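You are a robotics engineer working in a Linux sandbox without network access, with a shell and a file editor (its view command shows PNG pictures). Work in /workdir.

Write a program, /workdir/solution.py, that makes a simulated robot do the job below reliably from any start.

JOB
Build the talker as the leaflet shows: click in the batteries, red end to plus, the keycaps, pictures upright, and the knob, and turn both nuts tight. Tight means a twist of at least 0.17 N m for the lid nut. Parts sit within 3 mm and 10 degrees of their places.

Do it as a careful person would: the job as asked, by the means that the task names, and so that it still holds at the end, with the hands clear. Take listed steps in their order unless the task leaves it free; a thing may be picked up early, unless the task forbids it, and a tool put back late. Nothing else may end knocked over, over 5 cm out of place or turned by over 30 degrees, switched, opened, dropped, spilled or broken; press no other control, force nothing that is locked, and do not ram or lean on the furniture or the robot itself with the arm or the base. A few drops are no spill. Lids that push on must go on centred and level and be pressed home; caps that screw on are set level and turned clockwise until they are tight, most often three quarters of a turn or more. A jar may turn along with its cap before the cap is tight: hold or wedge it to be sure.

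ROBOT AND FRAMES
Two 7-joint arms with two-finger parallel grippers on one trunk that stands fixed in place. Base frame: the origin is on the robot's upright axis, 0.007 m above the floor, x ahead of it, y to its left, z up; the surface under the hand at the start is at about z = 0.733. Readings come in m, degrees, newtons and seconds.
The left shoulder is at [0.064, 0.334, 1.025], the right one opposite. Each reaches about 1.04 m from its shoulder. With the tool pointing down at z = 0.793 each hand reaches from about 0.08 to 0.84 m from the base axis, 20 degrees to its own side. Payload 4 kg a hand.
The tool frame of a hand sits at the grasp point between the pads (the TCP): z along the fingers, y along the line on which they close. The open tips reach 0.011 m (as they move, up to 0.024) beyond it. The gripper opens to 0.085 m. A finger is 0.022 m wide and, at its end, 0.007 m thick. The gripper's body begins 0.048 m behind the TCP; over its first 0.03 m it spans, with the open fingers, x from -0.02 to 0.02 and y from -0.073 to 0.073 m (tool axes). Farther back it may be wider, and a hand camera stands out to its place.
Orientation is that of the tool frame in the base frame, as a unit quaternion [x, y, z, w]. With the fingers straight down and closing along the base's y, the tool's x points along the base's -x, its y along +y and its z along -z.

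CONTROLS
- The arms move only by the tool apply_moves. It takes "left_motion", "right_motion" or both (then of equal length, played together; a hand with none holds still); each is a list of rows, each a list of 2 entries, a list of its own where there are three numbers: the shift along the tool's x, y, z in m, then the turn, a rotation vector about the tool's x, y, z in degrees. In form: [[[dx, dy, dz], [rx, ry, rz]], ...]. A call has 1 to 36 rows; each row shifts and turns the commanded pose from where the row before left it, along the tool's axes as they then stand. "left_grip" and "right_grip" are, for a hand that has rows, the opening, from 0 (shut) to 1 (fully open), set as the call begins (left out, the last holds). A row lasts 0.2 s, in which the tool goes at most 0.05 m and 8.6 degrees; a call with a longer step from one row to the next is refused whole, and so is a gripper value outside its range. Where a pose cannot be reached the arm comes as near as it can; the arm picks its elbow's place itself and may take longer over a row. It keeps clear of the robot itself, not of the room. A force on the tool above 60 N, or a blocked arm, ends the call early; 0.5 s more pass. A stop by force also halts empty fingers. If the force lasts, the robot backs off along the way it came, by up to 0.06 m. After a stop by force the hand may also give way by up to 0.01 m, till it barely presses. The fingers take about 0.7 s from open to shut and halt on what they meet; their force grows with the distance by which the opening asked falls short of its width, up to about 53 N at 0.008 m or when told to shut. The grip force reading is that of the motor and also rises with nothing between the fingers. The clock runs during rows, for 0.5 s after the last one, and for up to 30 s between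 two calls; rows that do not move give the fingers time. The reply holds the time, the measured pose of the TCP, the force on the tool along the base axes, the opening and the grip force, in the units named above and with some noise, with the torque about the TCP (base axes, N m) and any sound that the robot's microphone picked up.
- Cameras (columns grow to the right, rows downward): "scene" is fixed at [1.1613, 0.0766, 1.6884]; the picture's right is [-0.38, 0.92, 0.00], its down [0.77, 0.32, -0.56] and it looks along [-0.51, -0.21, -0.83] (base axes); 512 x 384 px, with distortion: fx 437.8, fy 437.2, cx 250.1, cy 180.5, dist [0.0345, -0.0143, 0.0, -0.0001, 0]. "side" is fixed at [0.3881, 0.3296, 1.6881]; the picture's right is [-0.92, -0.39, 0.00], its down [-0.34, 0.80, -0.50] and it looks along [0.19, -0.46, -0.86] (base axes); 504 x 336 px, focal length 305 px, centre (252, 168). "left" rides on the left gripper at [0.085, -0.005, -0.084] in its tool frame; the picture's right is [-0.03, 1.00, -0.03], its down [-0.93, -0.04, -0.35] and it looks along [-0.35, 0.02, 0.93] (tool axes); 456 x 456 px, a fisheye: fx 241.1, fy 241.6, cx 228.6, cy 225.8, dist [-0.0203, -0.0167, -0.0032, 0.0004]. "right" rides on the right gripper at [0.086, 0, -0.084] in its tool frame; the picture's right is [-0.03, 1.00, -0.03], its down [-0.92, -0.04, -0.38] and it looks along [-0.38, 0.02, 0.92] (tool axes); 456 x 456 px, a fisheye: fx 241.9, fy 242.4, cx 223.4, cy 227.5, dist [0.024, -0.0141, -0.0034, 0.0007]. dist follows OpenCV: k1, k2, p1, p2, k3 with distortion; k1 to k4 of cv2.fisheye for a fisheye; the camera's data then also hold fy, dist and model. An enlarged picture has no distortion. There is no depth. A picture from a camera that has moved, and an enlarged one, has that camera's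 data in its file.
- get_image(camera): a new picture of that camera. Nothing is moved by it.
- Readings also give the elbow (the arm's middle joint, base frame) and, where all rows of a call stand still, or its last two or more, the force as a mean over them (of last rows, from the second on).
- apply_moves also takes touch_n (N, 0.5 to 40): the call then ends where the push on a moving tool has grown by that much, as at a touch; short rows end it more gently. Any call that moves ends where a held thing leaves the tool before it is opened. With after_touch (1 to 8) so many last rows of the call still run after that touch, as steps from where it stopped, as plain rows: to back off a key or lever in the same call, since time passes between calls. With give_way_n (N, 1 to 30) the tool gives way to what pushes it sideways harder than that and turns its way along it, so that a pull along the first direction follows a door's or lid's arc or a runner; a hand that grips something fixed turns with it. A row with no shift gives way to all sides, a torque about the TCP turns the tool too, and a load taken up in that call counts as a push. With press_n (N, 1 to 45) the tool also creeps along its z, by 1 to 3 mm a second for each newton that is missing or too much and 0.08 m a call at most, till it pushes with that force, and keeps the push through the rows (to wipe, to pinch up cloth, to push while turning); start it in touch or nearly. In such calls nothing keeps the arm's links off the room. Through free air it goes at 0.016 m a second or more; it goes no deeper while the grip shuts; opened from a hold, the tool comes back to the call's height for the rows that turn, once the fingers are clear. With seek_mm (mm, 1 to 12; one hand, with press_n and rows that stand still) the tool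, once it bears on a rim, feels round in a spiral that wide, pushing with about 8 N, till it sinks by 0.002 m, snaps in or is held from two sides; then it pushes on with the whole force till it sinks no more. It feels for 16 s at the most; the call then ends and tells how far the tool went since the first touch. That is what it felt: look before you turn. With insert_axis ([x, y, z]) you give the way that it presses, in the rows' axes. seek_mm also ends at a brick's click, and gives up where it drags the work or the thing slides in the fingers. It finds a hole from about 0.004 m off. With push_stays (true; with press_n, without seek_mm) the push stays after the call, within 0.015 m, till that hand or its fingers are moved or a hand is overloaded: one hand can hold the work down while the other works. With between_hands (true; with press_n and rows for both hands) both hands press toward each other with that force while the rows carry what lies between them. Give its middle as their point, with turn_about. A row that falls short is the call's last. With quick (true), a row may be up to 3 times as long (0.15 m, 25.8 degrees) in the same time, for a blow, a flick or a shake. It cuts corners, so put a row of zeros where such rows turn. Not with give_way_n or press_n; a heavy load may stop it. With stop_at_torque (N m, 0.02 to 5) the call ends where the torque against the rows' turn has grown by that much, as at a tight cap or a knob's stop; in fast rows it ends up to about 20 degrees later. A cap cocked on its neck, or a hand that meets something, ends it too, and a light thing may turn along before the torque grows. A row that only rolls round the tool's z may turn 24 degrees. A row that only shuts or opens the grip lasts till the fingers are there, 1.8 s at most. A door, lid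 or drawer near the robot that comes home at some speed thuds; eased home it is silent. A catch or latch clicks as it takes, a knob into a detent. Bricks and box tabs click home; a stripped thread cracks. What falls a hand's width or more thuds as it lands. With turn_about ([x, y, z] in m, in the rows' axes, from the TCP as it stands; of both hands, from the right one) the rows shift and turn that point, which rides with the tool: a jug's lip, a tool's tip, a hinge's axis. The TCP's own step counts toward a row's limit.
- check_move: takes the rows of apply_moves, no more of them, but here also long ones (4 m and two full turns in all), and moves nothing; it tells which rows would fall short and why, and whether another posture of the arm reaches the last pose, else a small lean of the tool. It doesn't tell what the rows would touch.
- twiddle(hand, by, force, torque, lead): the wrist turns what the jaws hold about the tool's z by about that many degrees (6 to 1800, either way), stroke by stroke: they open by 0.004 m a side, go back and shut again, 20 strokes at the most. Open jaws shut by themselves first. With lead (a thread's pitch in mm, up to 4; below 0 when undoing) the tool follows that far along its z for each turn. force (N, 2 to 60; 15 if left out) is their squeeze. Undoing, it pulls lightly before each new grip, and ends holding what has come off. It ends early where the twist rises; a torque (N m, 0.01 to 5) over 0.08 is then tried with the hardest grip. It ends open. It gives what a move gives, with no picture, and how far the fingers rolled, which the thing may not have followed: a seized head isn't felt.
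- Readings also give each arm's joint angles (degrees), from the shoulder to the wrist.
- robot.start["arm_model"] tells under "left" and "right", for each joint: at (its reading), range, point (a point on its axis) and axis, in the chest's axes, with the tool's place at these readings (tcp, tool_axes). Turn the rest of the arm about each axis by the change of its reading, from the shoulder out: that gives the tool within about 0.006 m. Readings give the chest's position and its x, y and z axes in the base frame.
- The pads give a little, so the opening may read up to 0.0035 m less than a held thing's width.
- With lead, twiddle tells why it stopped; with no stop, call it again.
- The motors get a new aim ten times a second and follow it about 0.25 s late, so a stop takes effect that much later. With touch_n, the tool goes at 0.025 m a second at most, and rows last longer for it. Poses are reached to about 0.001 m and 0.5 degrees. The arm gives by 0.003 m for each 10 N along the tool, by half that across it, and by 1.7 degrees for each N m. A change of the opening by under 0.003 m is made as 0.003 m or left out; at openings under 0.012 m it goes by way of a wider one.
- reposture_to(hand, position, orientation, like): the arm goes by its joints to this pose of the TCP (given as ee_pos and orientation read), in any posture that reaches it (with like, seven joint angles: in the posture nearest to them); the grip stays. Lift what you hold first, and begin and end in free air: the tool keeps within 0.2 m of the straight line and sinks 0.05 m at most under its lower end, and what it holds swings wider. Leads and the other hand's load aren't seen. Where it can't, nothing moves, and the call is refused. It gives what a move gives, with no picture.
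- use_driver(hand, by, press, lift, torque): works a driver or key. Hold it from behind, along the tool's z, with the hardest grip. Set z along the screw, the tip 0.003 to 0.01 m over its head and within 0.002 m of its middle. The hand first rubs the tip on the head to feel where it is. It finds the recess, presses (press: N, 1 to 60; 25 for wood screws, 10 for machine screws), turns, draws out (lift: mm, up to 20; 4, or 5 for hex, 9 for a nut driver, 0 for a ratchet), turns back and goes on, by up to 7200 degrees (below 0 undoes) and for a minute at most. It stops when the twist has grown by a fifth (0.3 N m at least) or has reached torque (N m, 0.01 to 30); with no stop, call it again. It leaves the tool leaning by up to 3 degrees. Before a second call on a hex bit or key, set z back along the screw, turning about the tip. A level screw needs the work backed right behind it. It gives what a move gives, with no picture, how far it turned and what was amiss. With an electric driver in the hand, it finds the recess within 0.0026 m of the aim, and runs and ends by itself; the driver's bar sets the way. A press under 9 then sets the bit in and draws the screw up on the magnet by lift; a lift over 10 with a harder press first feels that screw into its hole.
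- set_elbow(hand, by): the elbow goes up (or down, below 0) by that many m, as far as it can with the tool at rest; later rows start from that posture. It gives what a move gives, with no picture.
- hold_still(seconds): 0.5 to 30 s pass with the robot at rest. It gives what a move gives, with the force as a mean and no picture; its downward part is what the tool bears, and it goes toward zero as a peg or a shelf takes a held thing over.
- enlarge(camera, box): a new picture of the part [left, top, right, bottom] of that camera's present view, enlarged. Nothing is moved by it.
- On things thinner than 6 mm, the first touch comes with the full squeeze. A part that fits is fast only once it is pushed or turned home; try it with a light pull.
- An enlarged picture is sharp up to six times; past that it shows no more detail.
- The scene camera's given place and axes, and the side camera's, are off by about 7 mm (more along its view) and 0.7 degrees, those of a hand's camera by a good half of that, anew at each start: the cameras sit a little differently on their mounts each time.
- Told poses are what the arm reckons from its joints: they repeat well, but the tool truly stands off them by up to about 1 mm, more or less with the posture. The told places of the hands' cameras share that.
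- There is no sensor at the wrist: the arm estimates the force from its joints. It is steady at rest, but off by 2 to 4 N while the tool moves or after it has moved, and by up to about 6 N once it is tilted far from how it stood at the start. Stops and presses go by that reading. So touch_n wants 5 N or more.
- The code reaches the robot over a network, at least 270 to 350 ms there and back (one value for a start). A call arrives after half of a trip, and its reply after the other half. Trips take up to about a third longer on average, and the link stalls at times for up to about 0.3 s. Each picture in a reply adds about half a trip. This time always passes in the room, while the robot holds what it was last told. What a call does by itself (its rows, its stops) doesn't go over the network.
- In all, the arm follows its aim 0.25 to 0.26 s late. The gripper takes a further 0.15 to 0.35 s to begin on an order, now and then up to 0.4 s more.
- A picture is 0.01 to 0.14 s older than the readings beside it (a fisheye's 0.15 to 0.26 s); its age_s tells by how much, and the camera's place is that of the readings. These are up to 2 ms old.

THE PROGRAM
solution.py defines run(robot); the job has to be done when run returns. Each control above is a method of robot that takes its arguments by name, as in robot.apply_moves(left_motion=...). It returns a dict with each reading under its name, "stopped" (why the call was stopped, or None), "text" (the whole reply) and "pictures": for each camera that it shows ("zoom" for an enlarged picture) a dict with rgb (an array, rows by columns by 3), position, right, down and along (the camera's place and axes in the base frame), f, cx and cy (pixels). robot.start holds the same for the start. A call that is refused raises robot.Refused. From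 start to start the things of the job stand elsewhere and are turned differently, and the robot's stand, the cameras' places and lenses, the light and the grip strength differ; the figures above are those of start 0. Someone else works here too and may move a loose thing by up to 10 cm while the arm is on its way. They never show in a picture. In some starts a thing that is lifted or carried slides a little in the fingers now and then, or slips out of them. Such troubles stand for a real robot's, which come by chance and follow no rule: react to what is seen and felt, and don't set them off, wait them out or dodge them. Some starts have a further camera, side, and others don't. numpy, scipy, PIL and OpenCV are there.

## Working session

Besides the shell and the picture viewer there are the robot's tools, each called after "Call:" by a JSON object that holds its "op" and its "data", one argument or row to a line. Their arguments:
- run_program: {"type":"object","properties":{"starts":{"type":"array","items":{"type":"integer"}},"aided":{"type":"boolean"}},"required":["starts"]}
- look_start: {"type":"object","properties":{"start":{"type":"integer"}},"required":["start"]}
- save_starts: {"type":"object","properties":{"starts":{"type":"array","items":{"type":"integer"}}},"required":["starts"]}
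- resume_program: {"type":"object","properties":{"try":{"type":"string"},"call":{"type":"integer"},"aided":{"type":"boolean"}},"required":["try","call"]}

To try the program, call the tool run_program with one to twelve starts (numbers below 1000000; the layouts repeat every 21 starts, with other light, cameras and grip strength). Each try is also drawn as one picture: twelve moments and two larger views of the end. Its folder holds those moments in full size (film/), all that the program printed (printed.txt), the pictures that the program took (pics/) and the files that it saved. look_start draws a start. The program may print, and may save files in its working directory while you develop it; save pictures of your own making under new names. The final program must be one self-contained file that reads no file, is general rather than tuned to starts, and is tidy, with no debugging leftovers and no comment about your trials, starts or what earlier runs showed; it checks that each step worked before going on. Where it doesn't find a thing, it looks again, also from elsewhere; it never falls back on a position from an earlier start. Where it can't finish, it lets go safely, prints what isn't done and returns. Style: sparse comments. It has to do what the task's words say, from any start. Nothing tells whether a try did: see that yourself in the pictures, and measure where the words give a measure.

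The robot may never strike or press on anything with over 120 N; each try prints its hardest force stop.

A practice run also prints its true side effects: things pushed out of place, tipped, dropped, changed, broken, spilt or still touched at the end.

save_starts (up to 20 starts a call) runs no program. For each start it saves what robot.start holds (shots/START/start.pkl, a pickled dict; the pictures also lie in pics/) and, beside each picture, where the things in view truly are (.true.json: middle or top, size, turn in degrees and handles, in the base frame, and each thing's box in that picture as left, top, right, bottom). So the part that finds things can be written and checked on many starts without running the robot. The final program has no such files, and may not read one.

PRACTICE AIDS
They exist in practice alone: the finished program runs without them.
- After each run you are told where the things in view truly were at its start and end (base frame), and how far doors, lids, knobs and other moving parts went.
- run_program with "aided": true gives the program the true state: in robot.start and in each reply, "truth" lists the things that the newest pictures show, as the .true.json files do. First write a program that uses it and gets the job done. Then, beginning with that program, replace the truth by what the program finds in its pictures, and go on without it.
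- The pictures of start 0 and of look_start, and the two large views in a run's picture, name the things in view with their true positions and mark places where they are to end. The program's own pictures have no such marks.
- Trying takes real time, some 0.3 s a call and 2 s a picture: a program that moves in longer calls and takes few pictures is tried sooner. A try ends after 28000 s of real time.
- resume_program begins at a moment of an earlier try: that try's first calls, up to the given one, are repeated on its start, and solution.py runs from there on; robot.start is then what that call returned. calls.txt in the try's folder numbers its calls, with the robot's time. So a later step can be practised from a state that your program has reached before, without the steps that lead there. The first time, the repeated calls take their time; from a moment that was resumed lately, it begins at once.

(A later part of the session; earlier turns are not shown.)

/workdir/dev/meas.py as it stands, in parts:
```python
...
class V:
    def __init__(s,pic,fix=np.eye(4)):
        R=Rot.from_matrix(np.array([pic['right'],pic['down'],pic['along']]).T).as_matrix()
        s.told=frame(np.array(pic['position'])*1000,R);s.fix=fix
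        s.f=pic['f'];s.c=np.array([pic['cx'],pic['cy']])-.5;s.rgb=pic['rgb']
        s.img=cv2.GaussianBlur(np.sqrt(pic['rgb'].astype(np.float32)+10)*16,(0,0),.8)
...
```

View /tmp/m.png

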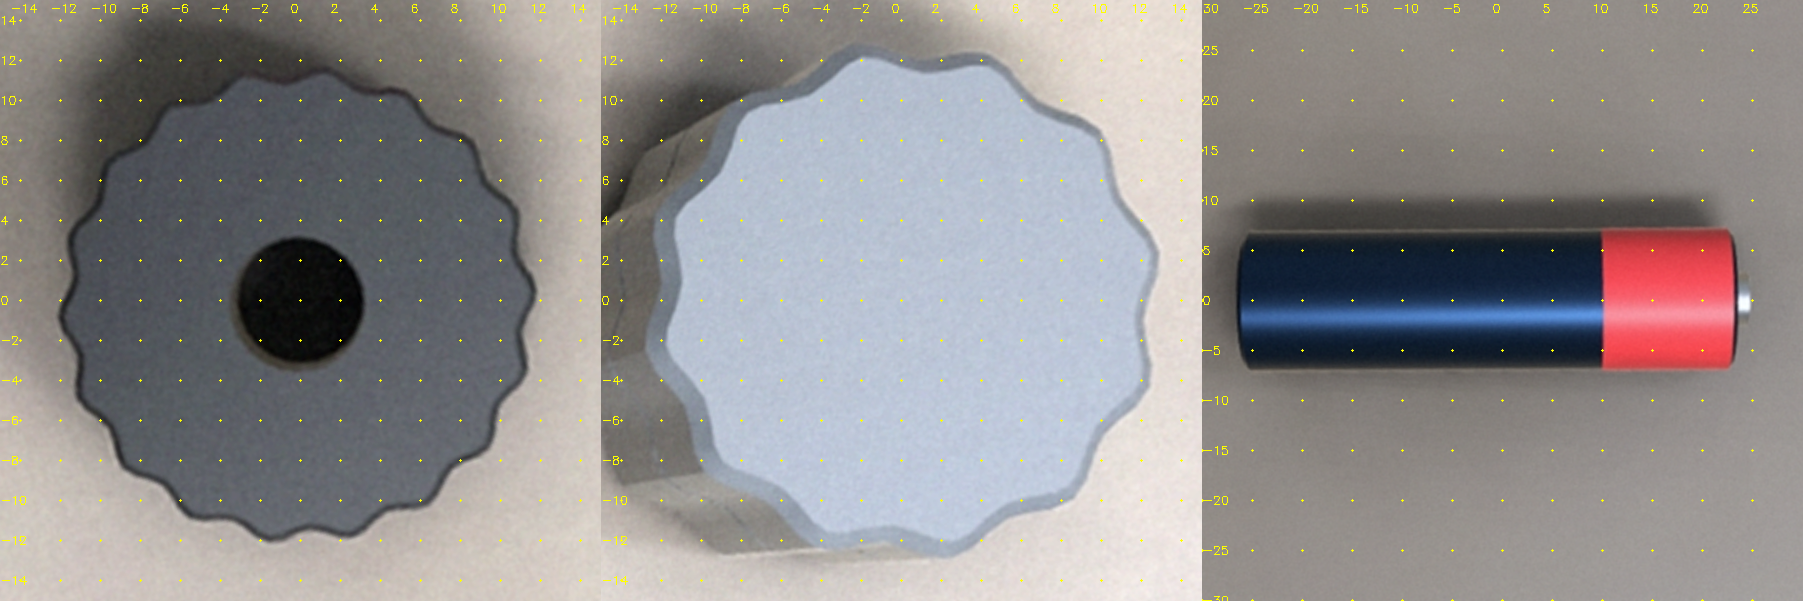

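```bash
mkdir -p /workdir/src && cd /workdir/src && cat > 10_geometry.py <<'E'
"""Builds the talker. Lengths are in mm, angles in degrees, poses are 4x4 matrices."""
import itertools

import cv2
import numpy as np
from numpy.linalg import inv, norm
from scipy import ndimage
from scipy.spatial.transform import Rotation


class Trouble(Exception):
    """A step did not work."""


# ---------------------------------------------------------------- geometry

UP = np.array([0.0, 0.0, 1.0])
FLIP = np.diag([1.0, -1.0, -1.0, 1.0])


def frame(place=(0, 0, 0), axes=None):
    pose = np.eye(4)
    pose[:3, 3] = place
    if axes is not None:
        pose[:3, :3] = axes
    return pose


def flat(x=0.0, y=0.0, z=0.0, yaw=0.0):
    c, s = np.cos(np.radians(yaw)), np.sin(np.radians(yaw))
    return np.array([[c, -s, 0, x], [s, c, 0, y], [0, 0, 1, z], [0, 0, 0, 1]])


def turned(x=0.0, y=0.0, z=0.0):
    return frame(axes=cv2.Rodrigues(np.radians([x, y, z]))[0])


def nudge(six):
    return frame(six[:3]) @ turned(*six[3:])


def six_of(pose):
    return np.r_[pose[:3, 3], Rotation.from_matrix(pose[:3, :3]).as_rotvec(degrees=True)]


def moved(pose, points):
    return np.asarray(points, float) @ pose[:3, :3].T + pose[:3, 3]


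def raised(pose, height):
    return flat(z=height) @ pose


def wrap(angle, period=360):
    return (angle + period / 2) % period - period / 2


def bearing(vector):
    return np.degrees(np.arctan2(vector[1], vector[0]))


def yaw_of(pose):
    return bearing(pose[:3, 0])


def tilt_of(pose):
    return np.degrees(np.arccos(np.clip(pose[2, 2], -1, 1)))


def unit(vectors):
    return vectors / (norm(vectors, axis=-1, keepdims=True) + 1e-12)


def block(x, y, width, depth, bottom, top):
    return np.array([[x - width / 2, y - depth / 2, bottom], [x + width / 2, y + depth / 2, top]])


def corners(box):
    return np.array(list(itertools.product(*box.T)))


def hidden(points, eye, boxes):
    """Tells for each point whether a box lies between it and the eye."""
    ray = eye - points + 1e-9
    out = np.zeros(len(points), bool)
    for low, high in boxes:
        a, b = (low - points) / ray, (high - points) / ray
        enter = np.maximum(np.minimum(a, b).max(1), 0.003)
        out |= enter < np.minimum(np.maximum(a, b).min(1), 1)
    return out
E
cat > 20_shapes.py <<'E'
# ---------------------------------------------------------------- shapes of the parts
# An edge sample is a place, a tangent and a shade: +1 where the side to the
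# tangent's left is the brighter one, -1 where it is the darker, 0 where unknown.

def line(a, b, z, gap, shade=0):
    a, b = np.array([*a, z], float), np.array([*b, z], float)
    count = max(1, int(norm(b - a) / gap))
    share = (np.arange(count)[:, None] + 0.8) / (count + 0.6)
    return np.c_[a + share * (b - a), np.tile([*unit(b - a), shade], (count, 1))]


def polygon(points, z, gap, shade=0):
    sides = zip(points, np.roll(points, -1, 0))
    return np.vstack([line(a, b, z, gap, shade) for a, b in sides])


def oblong(x, y, width, depth, z, gap, shade=0, corner=0.0):
    points = np.array([(-1, -1), (1, -1), (1, 1), (-1, 1)]) * (width / 2, depth / 2) + (x, y)
    sides = [(a, b, corner * unit(b - a)) for a, b in zip(points, np.roll(points, -1, 0))]
    return np.vstack([line(a + cut, b - cut, z, gap, shade) for a, b, cut in sides])


def circle(x, y, size, z, count, shade=0, flutes=0, swell=0.0):
    angle = (np.arange(count) + 0.5) * 2 * np.pi / count
    out = np.c_[np.cos(angle), np.sin(angle), 0 * angle]
    radius = (size / 2 + swell * np.cos(flutes * angle))[:, None]
    slope = (-swell * flutes * np.sin(flutes * angle))[:, None]
    tangent = unit(radius * np.cross(UP, out) + slope * out)
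    return np.c_[radius * out + (x, y, z), tangent, np.full(count, shade)]


class Shape:
    """Edges to look for; marks are those that tell the part and its turn at a glance."""

    def __init__(self, size, face, marks, edges=(), solids=(), period=360):
        self.box = block(0, 0, size[0], size[1], 0, size[2])
        self.radius = size[0] / 2 if period < 90 else np.hypot(*size[:2]) / 2
        self.face, self.solids, self.period = face, list(solids), period
        self.marks, self.edges = np.vstack(marks), np.vstack([*marks, *edges])
        self.rest = 0.0

    def seen_from(self, eye, coarse=False):
        edges = self.marks if coarse else self.edges
        return edges[~hidden(edges[:, :3], eye, self.solids)]


class Cell(Shape):
    """A battery along x, red end ahead; its outline depends on the point of view."""

    def __init__(self):
        super().__init__((50.5, 14.2, 14.2), 0.0, [np.zeros((0, 7))])
        self.rest = 7.1
        self.box[:, 2] -= self.rest

    def seen_from(self, eye, coarse=False):
        middle = np.arctan2(eye[2], eye[1])
        half = np.arccos(self.rest / max(np.hypot(eye[1], eye[2]), 8))
        rows = []
        for angle in (middle - half, middle + half):
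            y, z = self.rest * np.cos(angle), self.rest * np.sin(angle)
            rows += [(x, y, z, 1, 0, 0, 0) for x in np.arange(-23, 23, 1.5)]
        for x in (-25.0, 10.4, 23.6):
            for angle in middle + np.linspace(-0.8, 0.8, 15) * half:
                c, s = np.cos(angle), np.sin(angle)
                rows.append((x, self.rest * c, self.rest * s, 0, -s, c, 0))
        return np.array(rows)


# Each key: its switch on the board, the shade of its picture, the picture's outline.
KEYS = {
    'more': ((-54, 25), -1, [(0, 13.2), (-9.1, 3.6), (-3.15, 3.6), (-3.15, -4.85), (3.15, -4.85),
                             (3.15, 3.6), (9.1, 3.6)]),
    'drink': ((0, 25), 1, [(7.2, 13.5), (1.8, 13.2), (-0.1, 8.5), (-6.8, 8.5), (-4.4, -5.25),
                           (4.4, -5.25), (6.8, 8.5), (1.4, 8.5), (2.9, 11.9), (7.2, 12.2)]),
    'eat': ((54, 25), -1, [(8.7, 12.2), (7.4, 13.4), (-0.9, 5.2), (-0.2, 4.8), (-10.05, 4.8),
                           (-9.4, 1.1), (-7.2, -2.05), (-3.9, -4.15), (0, -4.9), (3.9, -4.15),
                           (7.2, -2.05), (9.4, 1.1), (10.05, 4.8), (1.3, 4.8)]),
    'yes': ((-54, -25), 1, [(10.6, 10.05), (7.8, 12.4), (-2.45, -0.05), (-7.3, 4.9), (-9.9, 2.35),
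                            (-3.6, -4.1), (-1.0, -4.1)]),
    'no': ((0, -25), 1, [(-5.95, 12.45), (-8.45, 9.9), (-2.55, 4), (-8.45, -1.9), (-5.95, -4.45),
                         (0, 1.4), (5.95, -4.45), (8.45, -1.9), (2.55, 4), (8.45, 9.9),
                         (5.95, 12.45), (0, 6.6)]),
    'help': ((54, -25), -1, [(-2.85, 13.55), (-1.35, 0.8), (1.35, 0.8), (2.85, 13.55)]),
}
SWITCHES = [key[0] for key in KEYS.values()]
BOARD_Y = -30.0
WINDOWS = [(x, y + BOARD_Y) for x, y in SWITCHES]
SLOTS = [(-26.7, 58.0), (29.2, 58.0)]
STUDS = [(-94.0, -12.0), (94.0, -12.0)]
RING, SHAFT = (-78.8, 58.0), (80.0, 58.0)


def keycap_shape(name):
    _, shade, picture = KEYS[name]
    marks = [polygon(picture, 16, 0.7, shade), oblong(0, 0, 36, 36, 14.5, 3, corner=3.5)]
    if name == 'help':
        marks.append(circle(0, -3.25, 4.8, 16, 20, shade))
    edges = [oblong(0, 0, 33, 33, 16, 2.5, corner=2.5), oblong(0, 0, 41, 41, 1.7, 2.5, corner=2.5)]
    return Shape((41, 41, 16), 16, marks, edges, [block(0, 0, 35.8, 35.8, 0, 14.6),
                                                  block(0, 0, 33, 33, 0, 16)])


def case_shape():
    arm, bar = 3.85, 1.25
    plus = np.array([(arm, -bar), (arm, bar), (bar, bar), (bar, arm), (-bar, arm), (-bar, bar),
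                     (-arm, bar), (-arm, -bar), (-bar, -bar), (-bar, -arm), (bar, -arm), (bar, -bar)])
    marks = [oblong(0, 0, 216, 180, 13, 6, corner=8), oblong(0, 0, 208.7, 172.7, 13, 6, corner=8),
             circle(*RING, 28.9, 12.6, 20), oblong(*SHAFT, 17.6, 17.6, 21.5, 2, corner=1),
             oblong(1.1, 58, 111.2, 21.6, 10.35, 4, -1, corner=1)]
    edges = [circle(x, y, 9.3, 11.6, 10) for x in (-72, 72) for y in (12, -72)]
    for x, y in SLOTS:
        edges += [oblong(x - 18.65, y, 7.7, 2.5, 10.35, 1.2, 1),
                  polygon(plus + (x + 18.65, y), 10.35, 2)]
    solids = [block(*SHAFT, 17.6, 17.6, 0, 21.5), block(*SHAFT, 6, 6, 0, 43)]
    solids += [block(x, y, 12, 12, 0, 40) for x, y in STUDS]
    solids += [block(x, 58, width, 20, 0, 21) for x, width in ((-54, 3), (1.2, 5), (56.5, 3))]
    return Shape((216, 180, 43), 13, marks, edges, solids)


def board_shape():
    marks = [oblong(0, 0, 160, 100, 2, 8, corner=4), oblong(27, 0, 14, 14, 2.6, 1.5),
             circle(-27, 0, 6, 2, 14), circle(27, 38, 6, 2, 14)]
    edges, solids = [], []
    for x, y in SWITCHES:
        marks += [oblong(x, y, 28.1, 28.1, 2, 4, corner=4), oblong(x, y, 6.2, 6.2, 18.2, 3, 1)]
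        edges.append(oblong(x, y, 15.6, 15.6, 11.8, 4, corner=1))
        solids += [block(x, y, 15.6, 15.6, 0, 11.8), block(x, y, 6.2, 6.2, 0, 18.2)]
    return Shape((160, 100, 19), 2, marks, edges, solids)


def lid_shape():
    grille = [(i, j) for i in range(-3, 4) for j in range(-3, 4) if i * i + j * j in (0, 8, 9)]
    marks = [oblong(0, 0, 215.4, 179.5, 19.6, 8, corner=9), circle(*SHAFT, 8.3, 19.6, 16, -1),
             oblong(0, 28, 76, 14, 36.4, 3, corner=4)]
    marks += [oblong(x, y, 38.3, 38.3, 19.6, 5, corner=1) for x, y in WINDOWS]
    edges = [circle(x, y, 6.7, 19.6, 12) for x, y in STUDS]
    edges += [circle(-79 + 5.4 * i, 58 + 5.4 * j, 2.8, 19.6, 4, -1) for i, j in grille]
    return Shape((216, 180, 38), 19.6, marks, edges, [block(0, 28, 75.6, 13.6, 0, 36.6)])


CASE, BOARD, LID, CELL = case_shape(), board_shape(), lid_shape(), Cell()
KEYCAPS = {name: keycap_shape(name) for name in KEYS}
SPEAKER = Shape((38, 38, 21), 21, [circle(0, 0, 35.2, 21, 60), circle(0, 0, 38, 19.4, 40)],
                period=0)
NUT = Shape((24, 24, 12), 12, [circle(0, 0, 23.05, 11.9, 72, 0, 18, 0.35),
                               circle(0, 0, 6.6, 12, 28)], period=20)
KNOB = Shape((26, 26, 17), 17, [circle(0, 0, 23.7, 17, 72, 0, 12, 0.45),
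                                circle(0, 0, 25.0, 16.3, 72, 0, 12, 0.45)], period=30)
E
cat > 30_vision.py <<'E'
# ---------------------------------------------------------------- fitting shapes to pictures

LYING = (5, 5, 1.0, 0.05, 0.05, 10)
LOOSE = (5, 5, 3.0, 3, 3, 10)


class View:
    """An enlarged picture with its camera; screens are (pose, boxes) that hide things in it."""

    def __init__(self, picture, mount_error, screens=()):
        self.told = camera_pose(picture)
        self.pose = self.told @ mount_error
        self.focal = picture['f']
        self.centre = np.array([picture['cx'], picture['cy']]) - 0.5
        self.rgb = np.asarray(picture['rgb'], np.uint8)
        self.size = np.array(self.rgb.shape[1::-1])
        self.screens = list(screens)
        self.image = cv2.GaussianBlur(16 * np.sqrt(self.rgb + np.float32(10)), (0, 0), 0.9)
        self.grain = np.median(norm(np.diff(self.image[::4], axis=1), axis=2))

    @property
    def eye(self):
        return self.pose[:3, 3]

    def project(self, points):
        local = (points - self.eye) @ self.pose[:3, :3]
        return local[..., :2] / np.maximum(local[..., 2:], 1) * self.focal + self.centre

    def pixel_size(self, point):
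        return abs((point - self.eye) @ self.pose[:3, 2]) / self.focal

    def shows(self, points):
        spots = self.project(points)
        clear = ((spots > 3) & (spots < self.size - 4)).all(1)
        for pose, boxes in self.screens:
            clear &= ~hidden(moved(inv(pose), points), moved(inv(pose), self.eye), boxes)
        return clear

    def flatten(self, points, image):
        """Samples the image at a grid of points; also tells which of them are in clear view."""
        clear = np.zeros(self.rgb.shape[:2], np.uint8)
        clear[2:-2, 2:-2] = 1
        for pose, boxes in self.screens:
            for box in boxes:
                hull = cv2.convexHull(self.project(moved(pose, corners(box))).astype(np.int32))
                cv2.fillConvexPoly(clear, hull, 0)
        spots = self.project(points).astype(np.float32)
        return (cv2.remap(image, spots, None, cv2.INTER_LINEAR, borderMode=cv2.BORDER_REPLICATE),
                cv2.remap(clear, spots, None, cv2.INTER_NEAREST) > 0)

    def edge_field(self, plane, half, step):
        """Edge directions on a plane: two channels without their sense, two from dark to bright."""
        ticks = np.arange(-half, half + 1) * step
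        x, y = np.meshgrid(ticks, ticks)
        ratio = step / self.pixel_size(plane[:3, 3])
        image = cv2.GaussianBlur(self.image, (0, 0), ratio / 2) if ratio > 1.5 else self.image
        patch, clear = self.flatten(moved(plane, np.dstack([x, y, 0 * x])), image)
        gy, gx = np.gradient(patch, axis=(0, 1))
        power = (gx * gx + gy * gy).sum(2)
        floor = max(9 * np.median(power), 2.0 * min(ratio, 3)) + 0.15 * cv2.dilate(power, np.ones((5, 5)))
        lx, ly = gx.sum(2), gy.sum(2)
        length = np.sqrt(lx * lx + ly * ly + 3 * floor)
        field = np.dstack([(gx * gx - gy * gy).sum(2) / (power + floor),
                           2 * (gx * gy).sum(2) / (power + floor), lx / length, ly / length])
        return (field * clear[..., None]).astype(np.float32)

    def search(self, shape, guess, reach, turns, step, coarse=True):
        """Slides and turns the shape in its own plane; gives the best score and pose."""
        plane = guess @ flat(z=shape.face)
        half, slide = int(1.25 * shape.radius / step) + 2, int(np.ceil(reach / step))
        field = self.edge_field(plane, half + slide, step)
        eye = moved(inv(plane), self.eye)
        best = (-1.0, guess)
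        for turn in turns:
            pose = guess @ flat(yaw=turn)
            edges = shape.seen_from(moved(inv(pose), self.eye), coarse)
            if len(edges) < 12:
                continue
            points = moved(inv(plane) @ pose, [edges[:, :3], edges[:, :3] + 0.1 * edges[:, 3:6]])
            points = eye[:2] + (points[..., :2] - eye[:2]) * eye[2] / (eye[2] - points[..., 2:])
            tx, ty = unit(points[1] - points[0]).T
            shade = edges[:, 6]
            weights = np.c_[(ty * ty - tx * tx) * (shade == 0), -2 * tx * ty * (shade == 0),
                            -ty * shade, tx * shade]
            cells = np.clip(np.rint(points[0] / step).astype(int) + half, 0, 2 * half)
            stamp = np.zeros((2 * half + 1, 2 * half + 1, 4), np.float32)
            np.add.at(stamp, (cells[:, 1], cells[:, 0]), weights / len(edges))
            _, score, _, cell = cv2.minMaxLoc(cv2.matchTemplate(field, stamp, cv2.TM_CCORR))
            if score > best[0]:
                best = (score, guess @ flat(*(np.array(cell) - slide) * step, 0, turn))
        return best

    def match(self, shape, pose, reach):
        """Pairs the shape's visible edge samples with the nearest edges in the picture."""
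        edges = shape.seen_from(moved(inv(pose), self.eye))
        edges = edges[self.shows(moved(pose, edges[:, :3]))]
        if len(edges) < 12:
            return np.zeros((0, 3)), np.zeros((0, 2)), np.zeros((0, 2)), 12
        spots = self.project(moved(pose, edges[:, :3]))
        along = unit(self.project(moved(pose, edges[:, :3] + 0.1 * edges[:, 3:6])) - spots)
        across = np.c_[along[:, 1], -along[:, 0]]
        ticks = np.arange(-reach - 1, reach + 1.1, 0.5)
        probes = spots[:, None] + ticks[:, None] * across[:, None]
        profile = sum(cv2.remap(self.image, (probes + side * along[:, None]).astype(np.float32), None,
                                cv2.INTER_CUBIC, borderMode=cv2.BORDER_REPLICATE)
                      for side in (-1.5, 0, 1.5)) / 3
        slope = profile[:, 2:] - profile[:, :-2]
        strength = norm(slope, axis=2) * (slope.sum(2) * edges[:, 6:] >= 0)
        before, here, after = strength[:, :-2], strength[:, 1:-1], strength[:, 2:]
        least = max(1.5, 2.5 * self.grain)
        merit = np.minimum(here, 5 * least) * np.exp(-1.4 * (ticks[2:-2] / reach) ** 2)
        merit *= (here >= before) & (here > after) & (here > least)
        found = merit.max(1) > 0
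        pick = np.arange(len(edges)), merit.argmax(1)
        bend = before[pick] - 2 * here[pick] + after[pick] - 1e-6
        offset = ticks[2:-2][pick[1]] + 0.25 * (before[pick] - after[pick]) / bend
        targets = spots + across * offset[:, None]
        return edges[found, :3], targets[found], across[found], len(edges)

    def refine(self, shape, guess, slack, reaches=(4, 2.5, 2)):
        """Gives the share of the visible edges that fit, and the fitted pose."""
        pivot = flat(z=shape.face)
        change = np.zeros(6)

        def pose_of(six):
            return guess @ pivot @ nudge(six) @ inv(pivot)

        for reach in reaches:
            points, targets, across, count = self.match(shape, pose_of(change), reach)
            if len(points) < 10:
                return 0.0, guess

            def misfit(six):
                return ((self.project(moved(pose_of(six), points)) - targets) * across).sum(1)

            change = robust_fit(misfit, change, slack, reach / 3)
        return (abs(misfit(change)) < 1.0).sum() / count, pose_of(change)

    def locate(self, shape, guess, reach, swing, slack=LYING):
        """Finds the shape within reach and swing of a guess; gives the fit's share and the pose."""
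        pixel = self.pixel_size(guess[:3, 3])
        step = max(shape.radius / (32 if shape.radius < 50 else 80), pixel)
        swing = min(swing, shape.period / 2)
        pose = guess
        for coarse in (True, False):
            angle = np.degrees(1.8 * step / shape.radius)
            turns = np.linspace(-swing, swing, 2 * int(np.ceil(swing / angle)) + 1)
            _, pose = self.search(shape, pose, reach, turns, step, coarse)
            reach, step = 3 * step, max(step / 3, pixel)
            swing = min(swing, angle) if shape.period > 90 else swing
        return self.refine(shape, pose, slack)


def camera_pose(picture):
    axes = np.array([picture['right'], picture['down'], picture['along']]).T
    return frame(np.array(picture['position']) * 1000, Rotation.from_matrix(axes).as_matrix())


def robust_fit(misfit, start, slack, scale):
    """Gauss-Newton steps that discount outliers; slack is each unknown's expected size."""
    values, prior = np.array(start, float), 1 / np.square(np.array(slack, float))
    for _ in range(4):
        error = misfit(values)
        slopes = np.array([(misfit(values + 1e-3 * axis) - error) * 1e3
                           for axis in np.eye(len(values))])
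        weighted = slopes / (1 + (error / scale) ** 2) ** 2
        values -= np.linalg.solve(weighted @ slopes.T + np.diag(prior),
                                  weighted @ error + prior * values)
    return values


def fit_mount(sightings, shape):
    """From fits of one still shape in several views: the camera's mount error and the pose."""
    matches = [(view, *view.match(shape, pose, 2)[:3]) for view, pose in sightings]
    first = sightings[0][1]
    guess = flat(*first[:3, 3], yaw_of(first))

    def misfit(values):
        errors = []
        for (view, points, targets, across), sag in zip(matches, values[12:].reshape(-1, 3)):
            view.pose = frame(sag) @ view.told @ nudge(values[:6])
            spots = view.project(moved(guess @ nudge(values[6:12]), points))
            errors.append(((spots - targets) * across).sum(1))
        return np.concatenate(errors)

    slack = [4, 4, 4, 0.5, 0.5, 0.5, 20, 20, 20, 0.05, 0.05, 5] + [0.25] * 3 * len(matches)
    values = np.zeros(len(slack))
    for scale in (100, 3, 0.7):
        values = robust_fit(misfit, values, slack, scale)
    return nudge(values[:6]), guess @ nudge(values[6:12]), abs(values[12:]).max()
E
cd ../dev && cat > load.py <<'E'
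import glob,os
_d=os.path.dirname(os.path.abspath(__file__))
for _f in sorted(glob.glob(_d+'/../src/*.py')): exec(compile(open(_f).read(),_f,'exec'))
import pickle,time
np.set_printoptions(suppress=True,precision=2,linewidth=200)
def save(f,im): cv2.imwrite(f,im[...,::-1])
def overlay(v,shape,T,s=1,txt=''):
    im=cv2.resize(v.rgb,None,fx=s,fy=s,interpolation=cv2.INTER_CUBIC)
    if shape is not None:
        e=shape.seen_from(moved(inv(T),v.eye));P=moved(T,e[:,:3]);P=P[v.shows(P)]
        for u in (v.project(P)+.5)*s-.5: cv2.circle(im,(int(u[0]*16),int(u[1]*16)),14,(255,0,255),-1,cv2.LINE_AA,4)
    cv2.putText(im,txt,(4,16),0,.5,(255,255,0),1)
    return im
def sheet(ims,cols,f='/tmp/m.png'):
    H=max(i.shape[0] for i in ims);W=max(i.shape[1] for i in ims)
    M=np.zeros(((len(ims)+cols-1)//cols*H,min(cols,len(ims))*W,3),np.uint8)
    for k,i in enumerate(ims): M[k//cols*H:k//cols*H+i.shape[0],k%cols*W:k%cols*W+i.shape[1]]=i
    save(f,M)
def ps(T): return f"[{T[0,3]:.2f} {T[1,3]:.2f} {T[2,3]:.2f} yaw {yaw_of(T):.2f} tilt {tilt_of(T):.2f}]"
E
cat > t1.py <<'E'
from load import *
L=pickle.load(open('../runs/007_start0/log.pkl','rb'))+pickle.load(open('../runs/009_start0/log.pkl','rb'))
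fixR,fixL=pickle.load(open('fix.pkl','rb'))
S={'talker case':CASE,'talker lid':LID,'switch board':BOARD,'battery':CELL,'speaker':SPEAKER,'lid nut':NUT,'volume knob':KNOB,**{k+' keycap':s for k,s in KEYCAPS.items()}}
rng=np.random.default_rng(0);sg=[]
for l in L:
    if l['tag'] not in S: continue
    t=[t for t in l['truth'] if t['name']==l['tag']]
    if not t: continue
    t=t[0];sh=S[l['tag']]
    v=View(l['pic'],fixR if l['hand']=='right' else fixL)
    g=flat(t['centre'][0]*1000+rng.uniform(-5,5),t['centre'][1]*1000+rng.uniform(-5,5),733.3+sh.rest,rng.uniform(0,360))
    t0=time.time();q,T=v.locate(sh,g,8,180)
    print(l['tag'],round(q,2),ps(T),t['yaw'],round(time.time()-t0,2),round(v.grain,2))
    if sh is CASE: sg.append((v,T))
for sub in (range(13),[0,4,7,9],[1,4,7,9],[0,1,3,6]):
    for v,_ in sg: v.pose=v.told@fixR
    f,T,e=fit_mount([sg[i] for i in sub],CASE);print(six_of(f),ps(T),e)
E
python3 t1.py
```

```text
talker case 0.93 [676.03 -194.85 732.92 yaw -107.90 tilt 0.01] -108.0 1.47 0.76
talker case 1.0 [676.22 -194.78 733.40 yaw -107.91 tilt 0.01] -108.0 1.39 0.77
talker case 0.93 [676.37 -195.27 732.63 yaw -107.93 tilt 0.01] -108.0 1.39 0.8
talker case 0.92 [676.15 -194.73 733.32 yaw -107.92 tilt 0.01] -108.0 1.41 0.7
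talker case 0.9 [676.21 -195.17 733.01 yaw -107.92 tilt 0.02] -108.0 1.38 0.72
talker case 0.93 [676.16 -194.45 733.46 yaw -107.88 tilt 0.01] -108.0 1.37 0.75
talker case 1.0 [676.24 -194.52 733.23 yaw -107.90 tilt 0.02] -108.0 1.39 0.75
talker case 0.91 [676.23 -194.57 732.99 yaw -107.89 tilt 0.02] -108.0 1.38 0.76
talker case 0.94 [676.05 -195.30 733.11 yaw -107.99 tilt 0.00] -108.0 1.36 0.71
lid nut 0.7 [521.00 -163.02 733.21 yaw -136.78 tilt 0.00] -37.0 0.12 0.49
lid nut 0.86 [520.89 -161.13 731.87 yaw 43.45 tilt 0.01] -37.0 0.12 0.5
lid nut 0.77 [521.54 -162.18 732.79 yaw 103.35 tilt 0.00] -37.0 0.15 0.54
more keycap 0.99 [595.14 -457.08 733.88 yaw 33.57 tilt 0.01] 34.0 0.28 0.57
more keycap 0.99 [595.24 -457.43 734.08 yaw 33.53 tilt 0.01] 34.0 0.28 0.58
more keycap 0.93 [595.11 -457.27 733.45 yaw 33.56 tilt 0.00] 34.0 0.28 0.52
battery 0.85 [471.61 -593.47 739.12 yaw -31.92 tilt 0.00] -32.0 0.29 0.51
battery 0.71 [471.89 -593.46 739.86 yaw -31.84 tilt 0.00] -32.0 0.28 0.47
battery 0.55 [471.36 -594.95 739.94 yaw -30.80 tilt 0.00] -32.0 0.29 0.54
volume knob 0.61 [427.27 -547.28 733.57 yaw 161.07 tilt 0.00] -79.0 0.13 0.61
volume knob 0.72 [426.94 -546.98 734.30 yaw 10.61 tilt 0.01] -79.0 0.19 0.46
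volume knob 0.67 [426.98 -547.13 734.17 yaw 40.83 tilt 0.00] -79.0 0.21 0.49
switch board 0.98 [802.17 -569.11 734.29 yaw 163.92 tilt 0.01] 164.0 1.6 0.58
switch board 0.92 [802.33 -569.14 734.06 yaw 163.90 tilt 0.01] 164.0 1.79 0.58
switch board 0.95 [802.12 -569.44 734.33 yaw 163.89 tilt 0.01] 164.0 1.63 0.56
switch board 0.88 [802.57 -569.20 734.00 yaw 163.87 tilt 0.01] 164.0 1.72 0.66
switch board 0.92 [802.42 -569.65 732.88 yaw 163.93 tilt 0.01] 164.0 1.62 0.57
switch board 0.89 [802.60 -569.63 732.98 yaw 163.92 tilt 0.01] 164.0 1.85 0.66
speaker 0.44 [820.72 -252.75 733.70 yaw -78.68 tilt 0.00] 25.0 0.02 0.54
speaker 0.57 [822.65 -252.59 733.43 yaw -105.34 tilt 0.00] 25.0 0.02 0.55
speaker 0.6 [822.29 -253.39 733.50 yaw -99.18 tilt 0.00] 25.0 0.02 0.58
talker case 0.89 [676.05 -195.04 732.88 yaw -107.92 tilt 0.01] -108.0 1.54 0.77
talker case 0.85 [676.47 -194.51 733.62 yaw -107.92 tilt 0.02] -108.0 1.46 0.82
talker case 0.85 [676.24 -194.83 733.20 yaw -107.94 tilt 0.03] -108.0 1.44 0.75
talker case 0.89 [676.20 -194.96 733.32 yaw -107.94 tilt 0.02] -108.0 1.4 0.89
drink keycap 0.97 [600.55 -642.47 733.28 yaw -3.09 tilt 0.00] -3.0 0.27 0.49
yes keycap 0.98 [566.79 -556.06 733.35 yaw 134.02 tilt 0.01] 134.0 0.27 0.5
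yes keycap 0.9 [566.93 -555.99 733.52 yaw 133.89 tilt 0.00] 134.0 0.27 0.52
no keycap 0.99 [530.01 -73.77 733.33 yaw -59.76 tilt 0.00] -60.0 0.27 0.52
no keycap 0.97 [530.08 -73.59 733.75 yaw -59.78 tilt 0.00] -60.0 0.27 0.52
help keycap 0.95 [612.33 295.49 734.71 yaw 82.19 tilt 0.00] 82.0 0.27 0.3
help keycap 0.97 [613.41 295.80 734.45 yaw 82.15 tilt 0.02] 82.0 0.28 0.29
help keycap 0.94 [612.27 295.82 734.18 yaw 82.14 tilt 0.01] 82.0 0.28 0.3
help keycap 0.93 [612.38 294.60 734.62 yaw 82.11 tilt 0.01] 82.0 0.29 0.28
eat keycap 1.0 [621.35 123.11 734.23 yaw -138.65 tilt 0.02] -138.0 0.28 0.36
eat keycap 0.95 [622.77 122.77 735.13 yaw -138.72 tilt 0.01] -138.0 0.27 0.36
eat keycap 0.91 [621.59 123.56 733.85 yaw -138.73 tilt 0.01] -138.0 0.27 0.36
eat keycap 0.9 [621.59 122.58 734.15 yaw -138.57 tilt 0.01] -138.0 0.27 0.35
talker lid 0.99 [755.96 45.77 733.49 yaw -112.89 tilt 0.00] -113.0 1.27 0.41
talker lid 0.98 [755.72 45.59 733.18 yaw -112.88 tilt 0.01] -113.0 1.27 0.45
talker lid 0.98 [756.00 45.73 733.31 yaw -112.88 tilt 0.01] -113.0 1.27 0.46
talker lid 1.0 [755.83 46.28 733.25 yaw -112.91 tilt 0.01] -113.0 1.29 0.6
talker lid 0.99 [755.91 45.62 733.54 yaw -112.89 tilt 0.01] -113.0 1.25 0.43
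talker lid 1.0 [756.03 45.72 733.50 yaw -112.88 tilt 0.01] -113.0 1.24 0.48
talker lid 1.0 [755.74 45.23 733.39 yaw -112.86 tilt 0.02] -113.0 1.27 0.5
[ 1.41 -2.98  2.13  0.14 -0.28 -0.09] [676.20 -194.84 733.39 yaw -107.97 tilt 0.07] 0.40285985657249934
[ 1.19 -2.87  1.16  0.12 -0.22 -0.31] [675.86 -195.00 734.14 yaw -107.74 tilt 0.03] 0.10814618386027358
[ 1.2  -3.1   2.16  0.13 -0.23 -0.21] [676.16 -194.90 733.27 yaw -107.83 tilt 0.04] 0.24863859032764282
[ 1.18 -3.16  2.72  0.16 -0.23 -0.17] [676.28 -194.70 732.81 yaw -107.87 tilt 0.03] 0.1885106755022107
```

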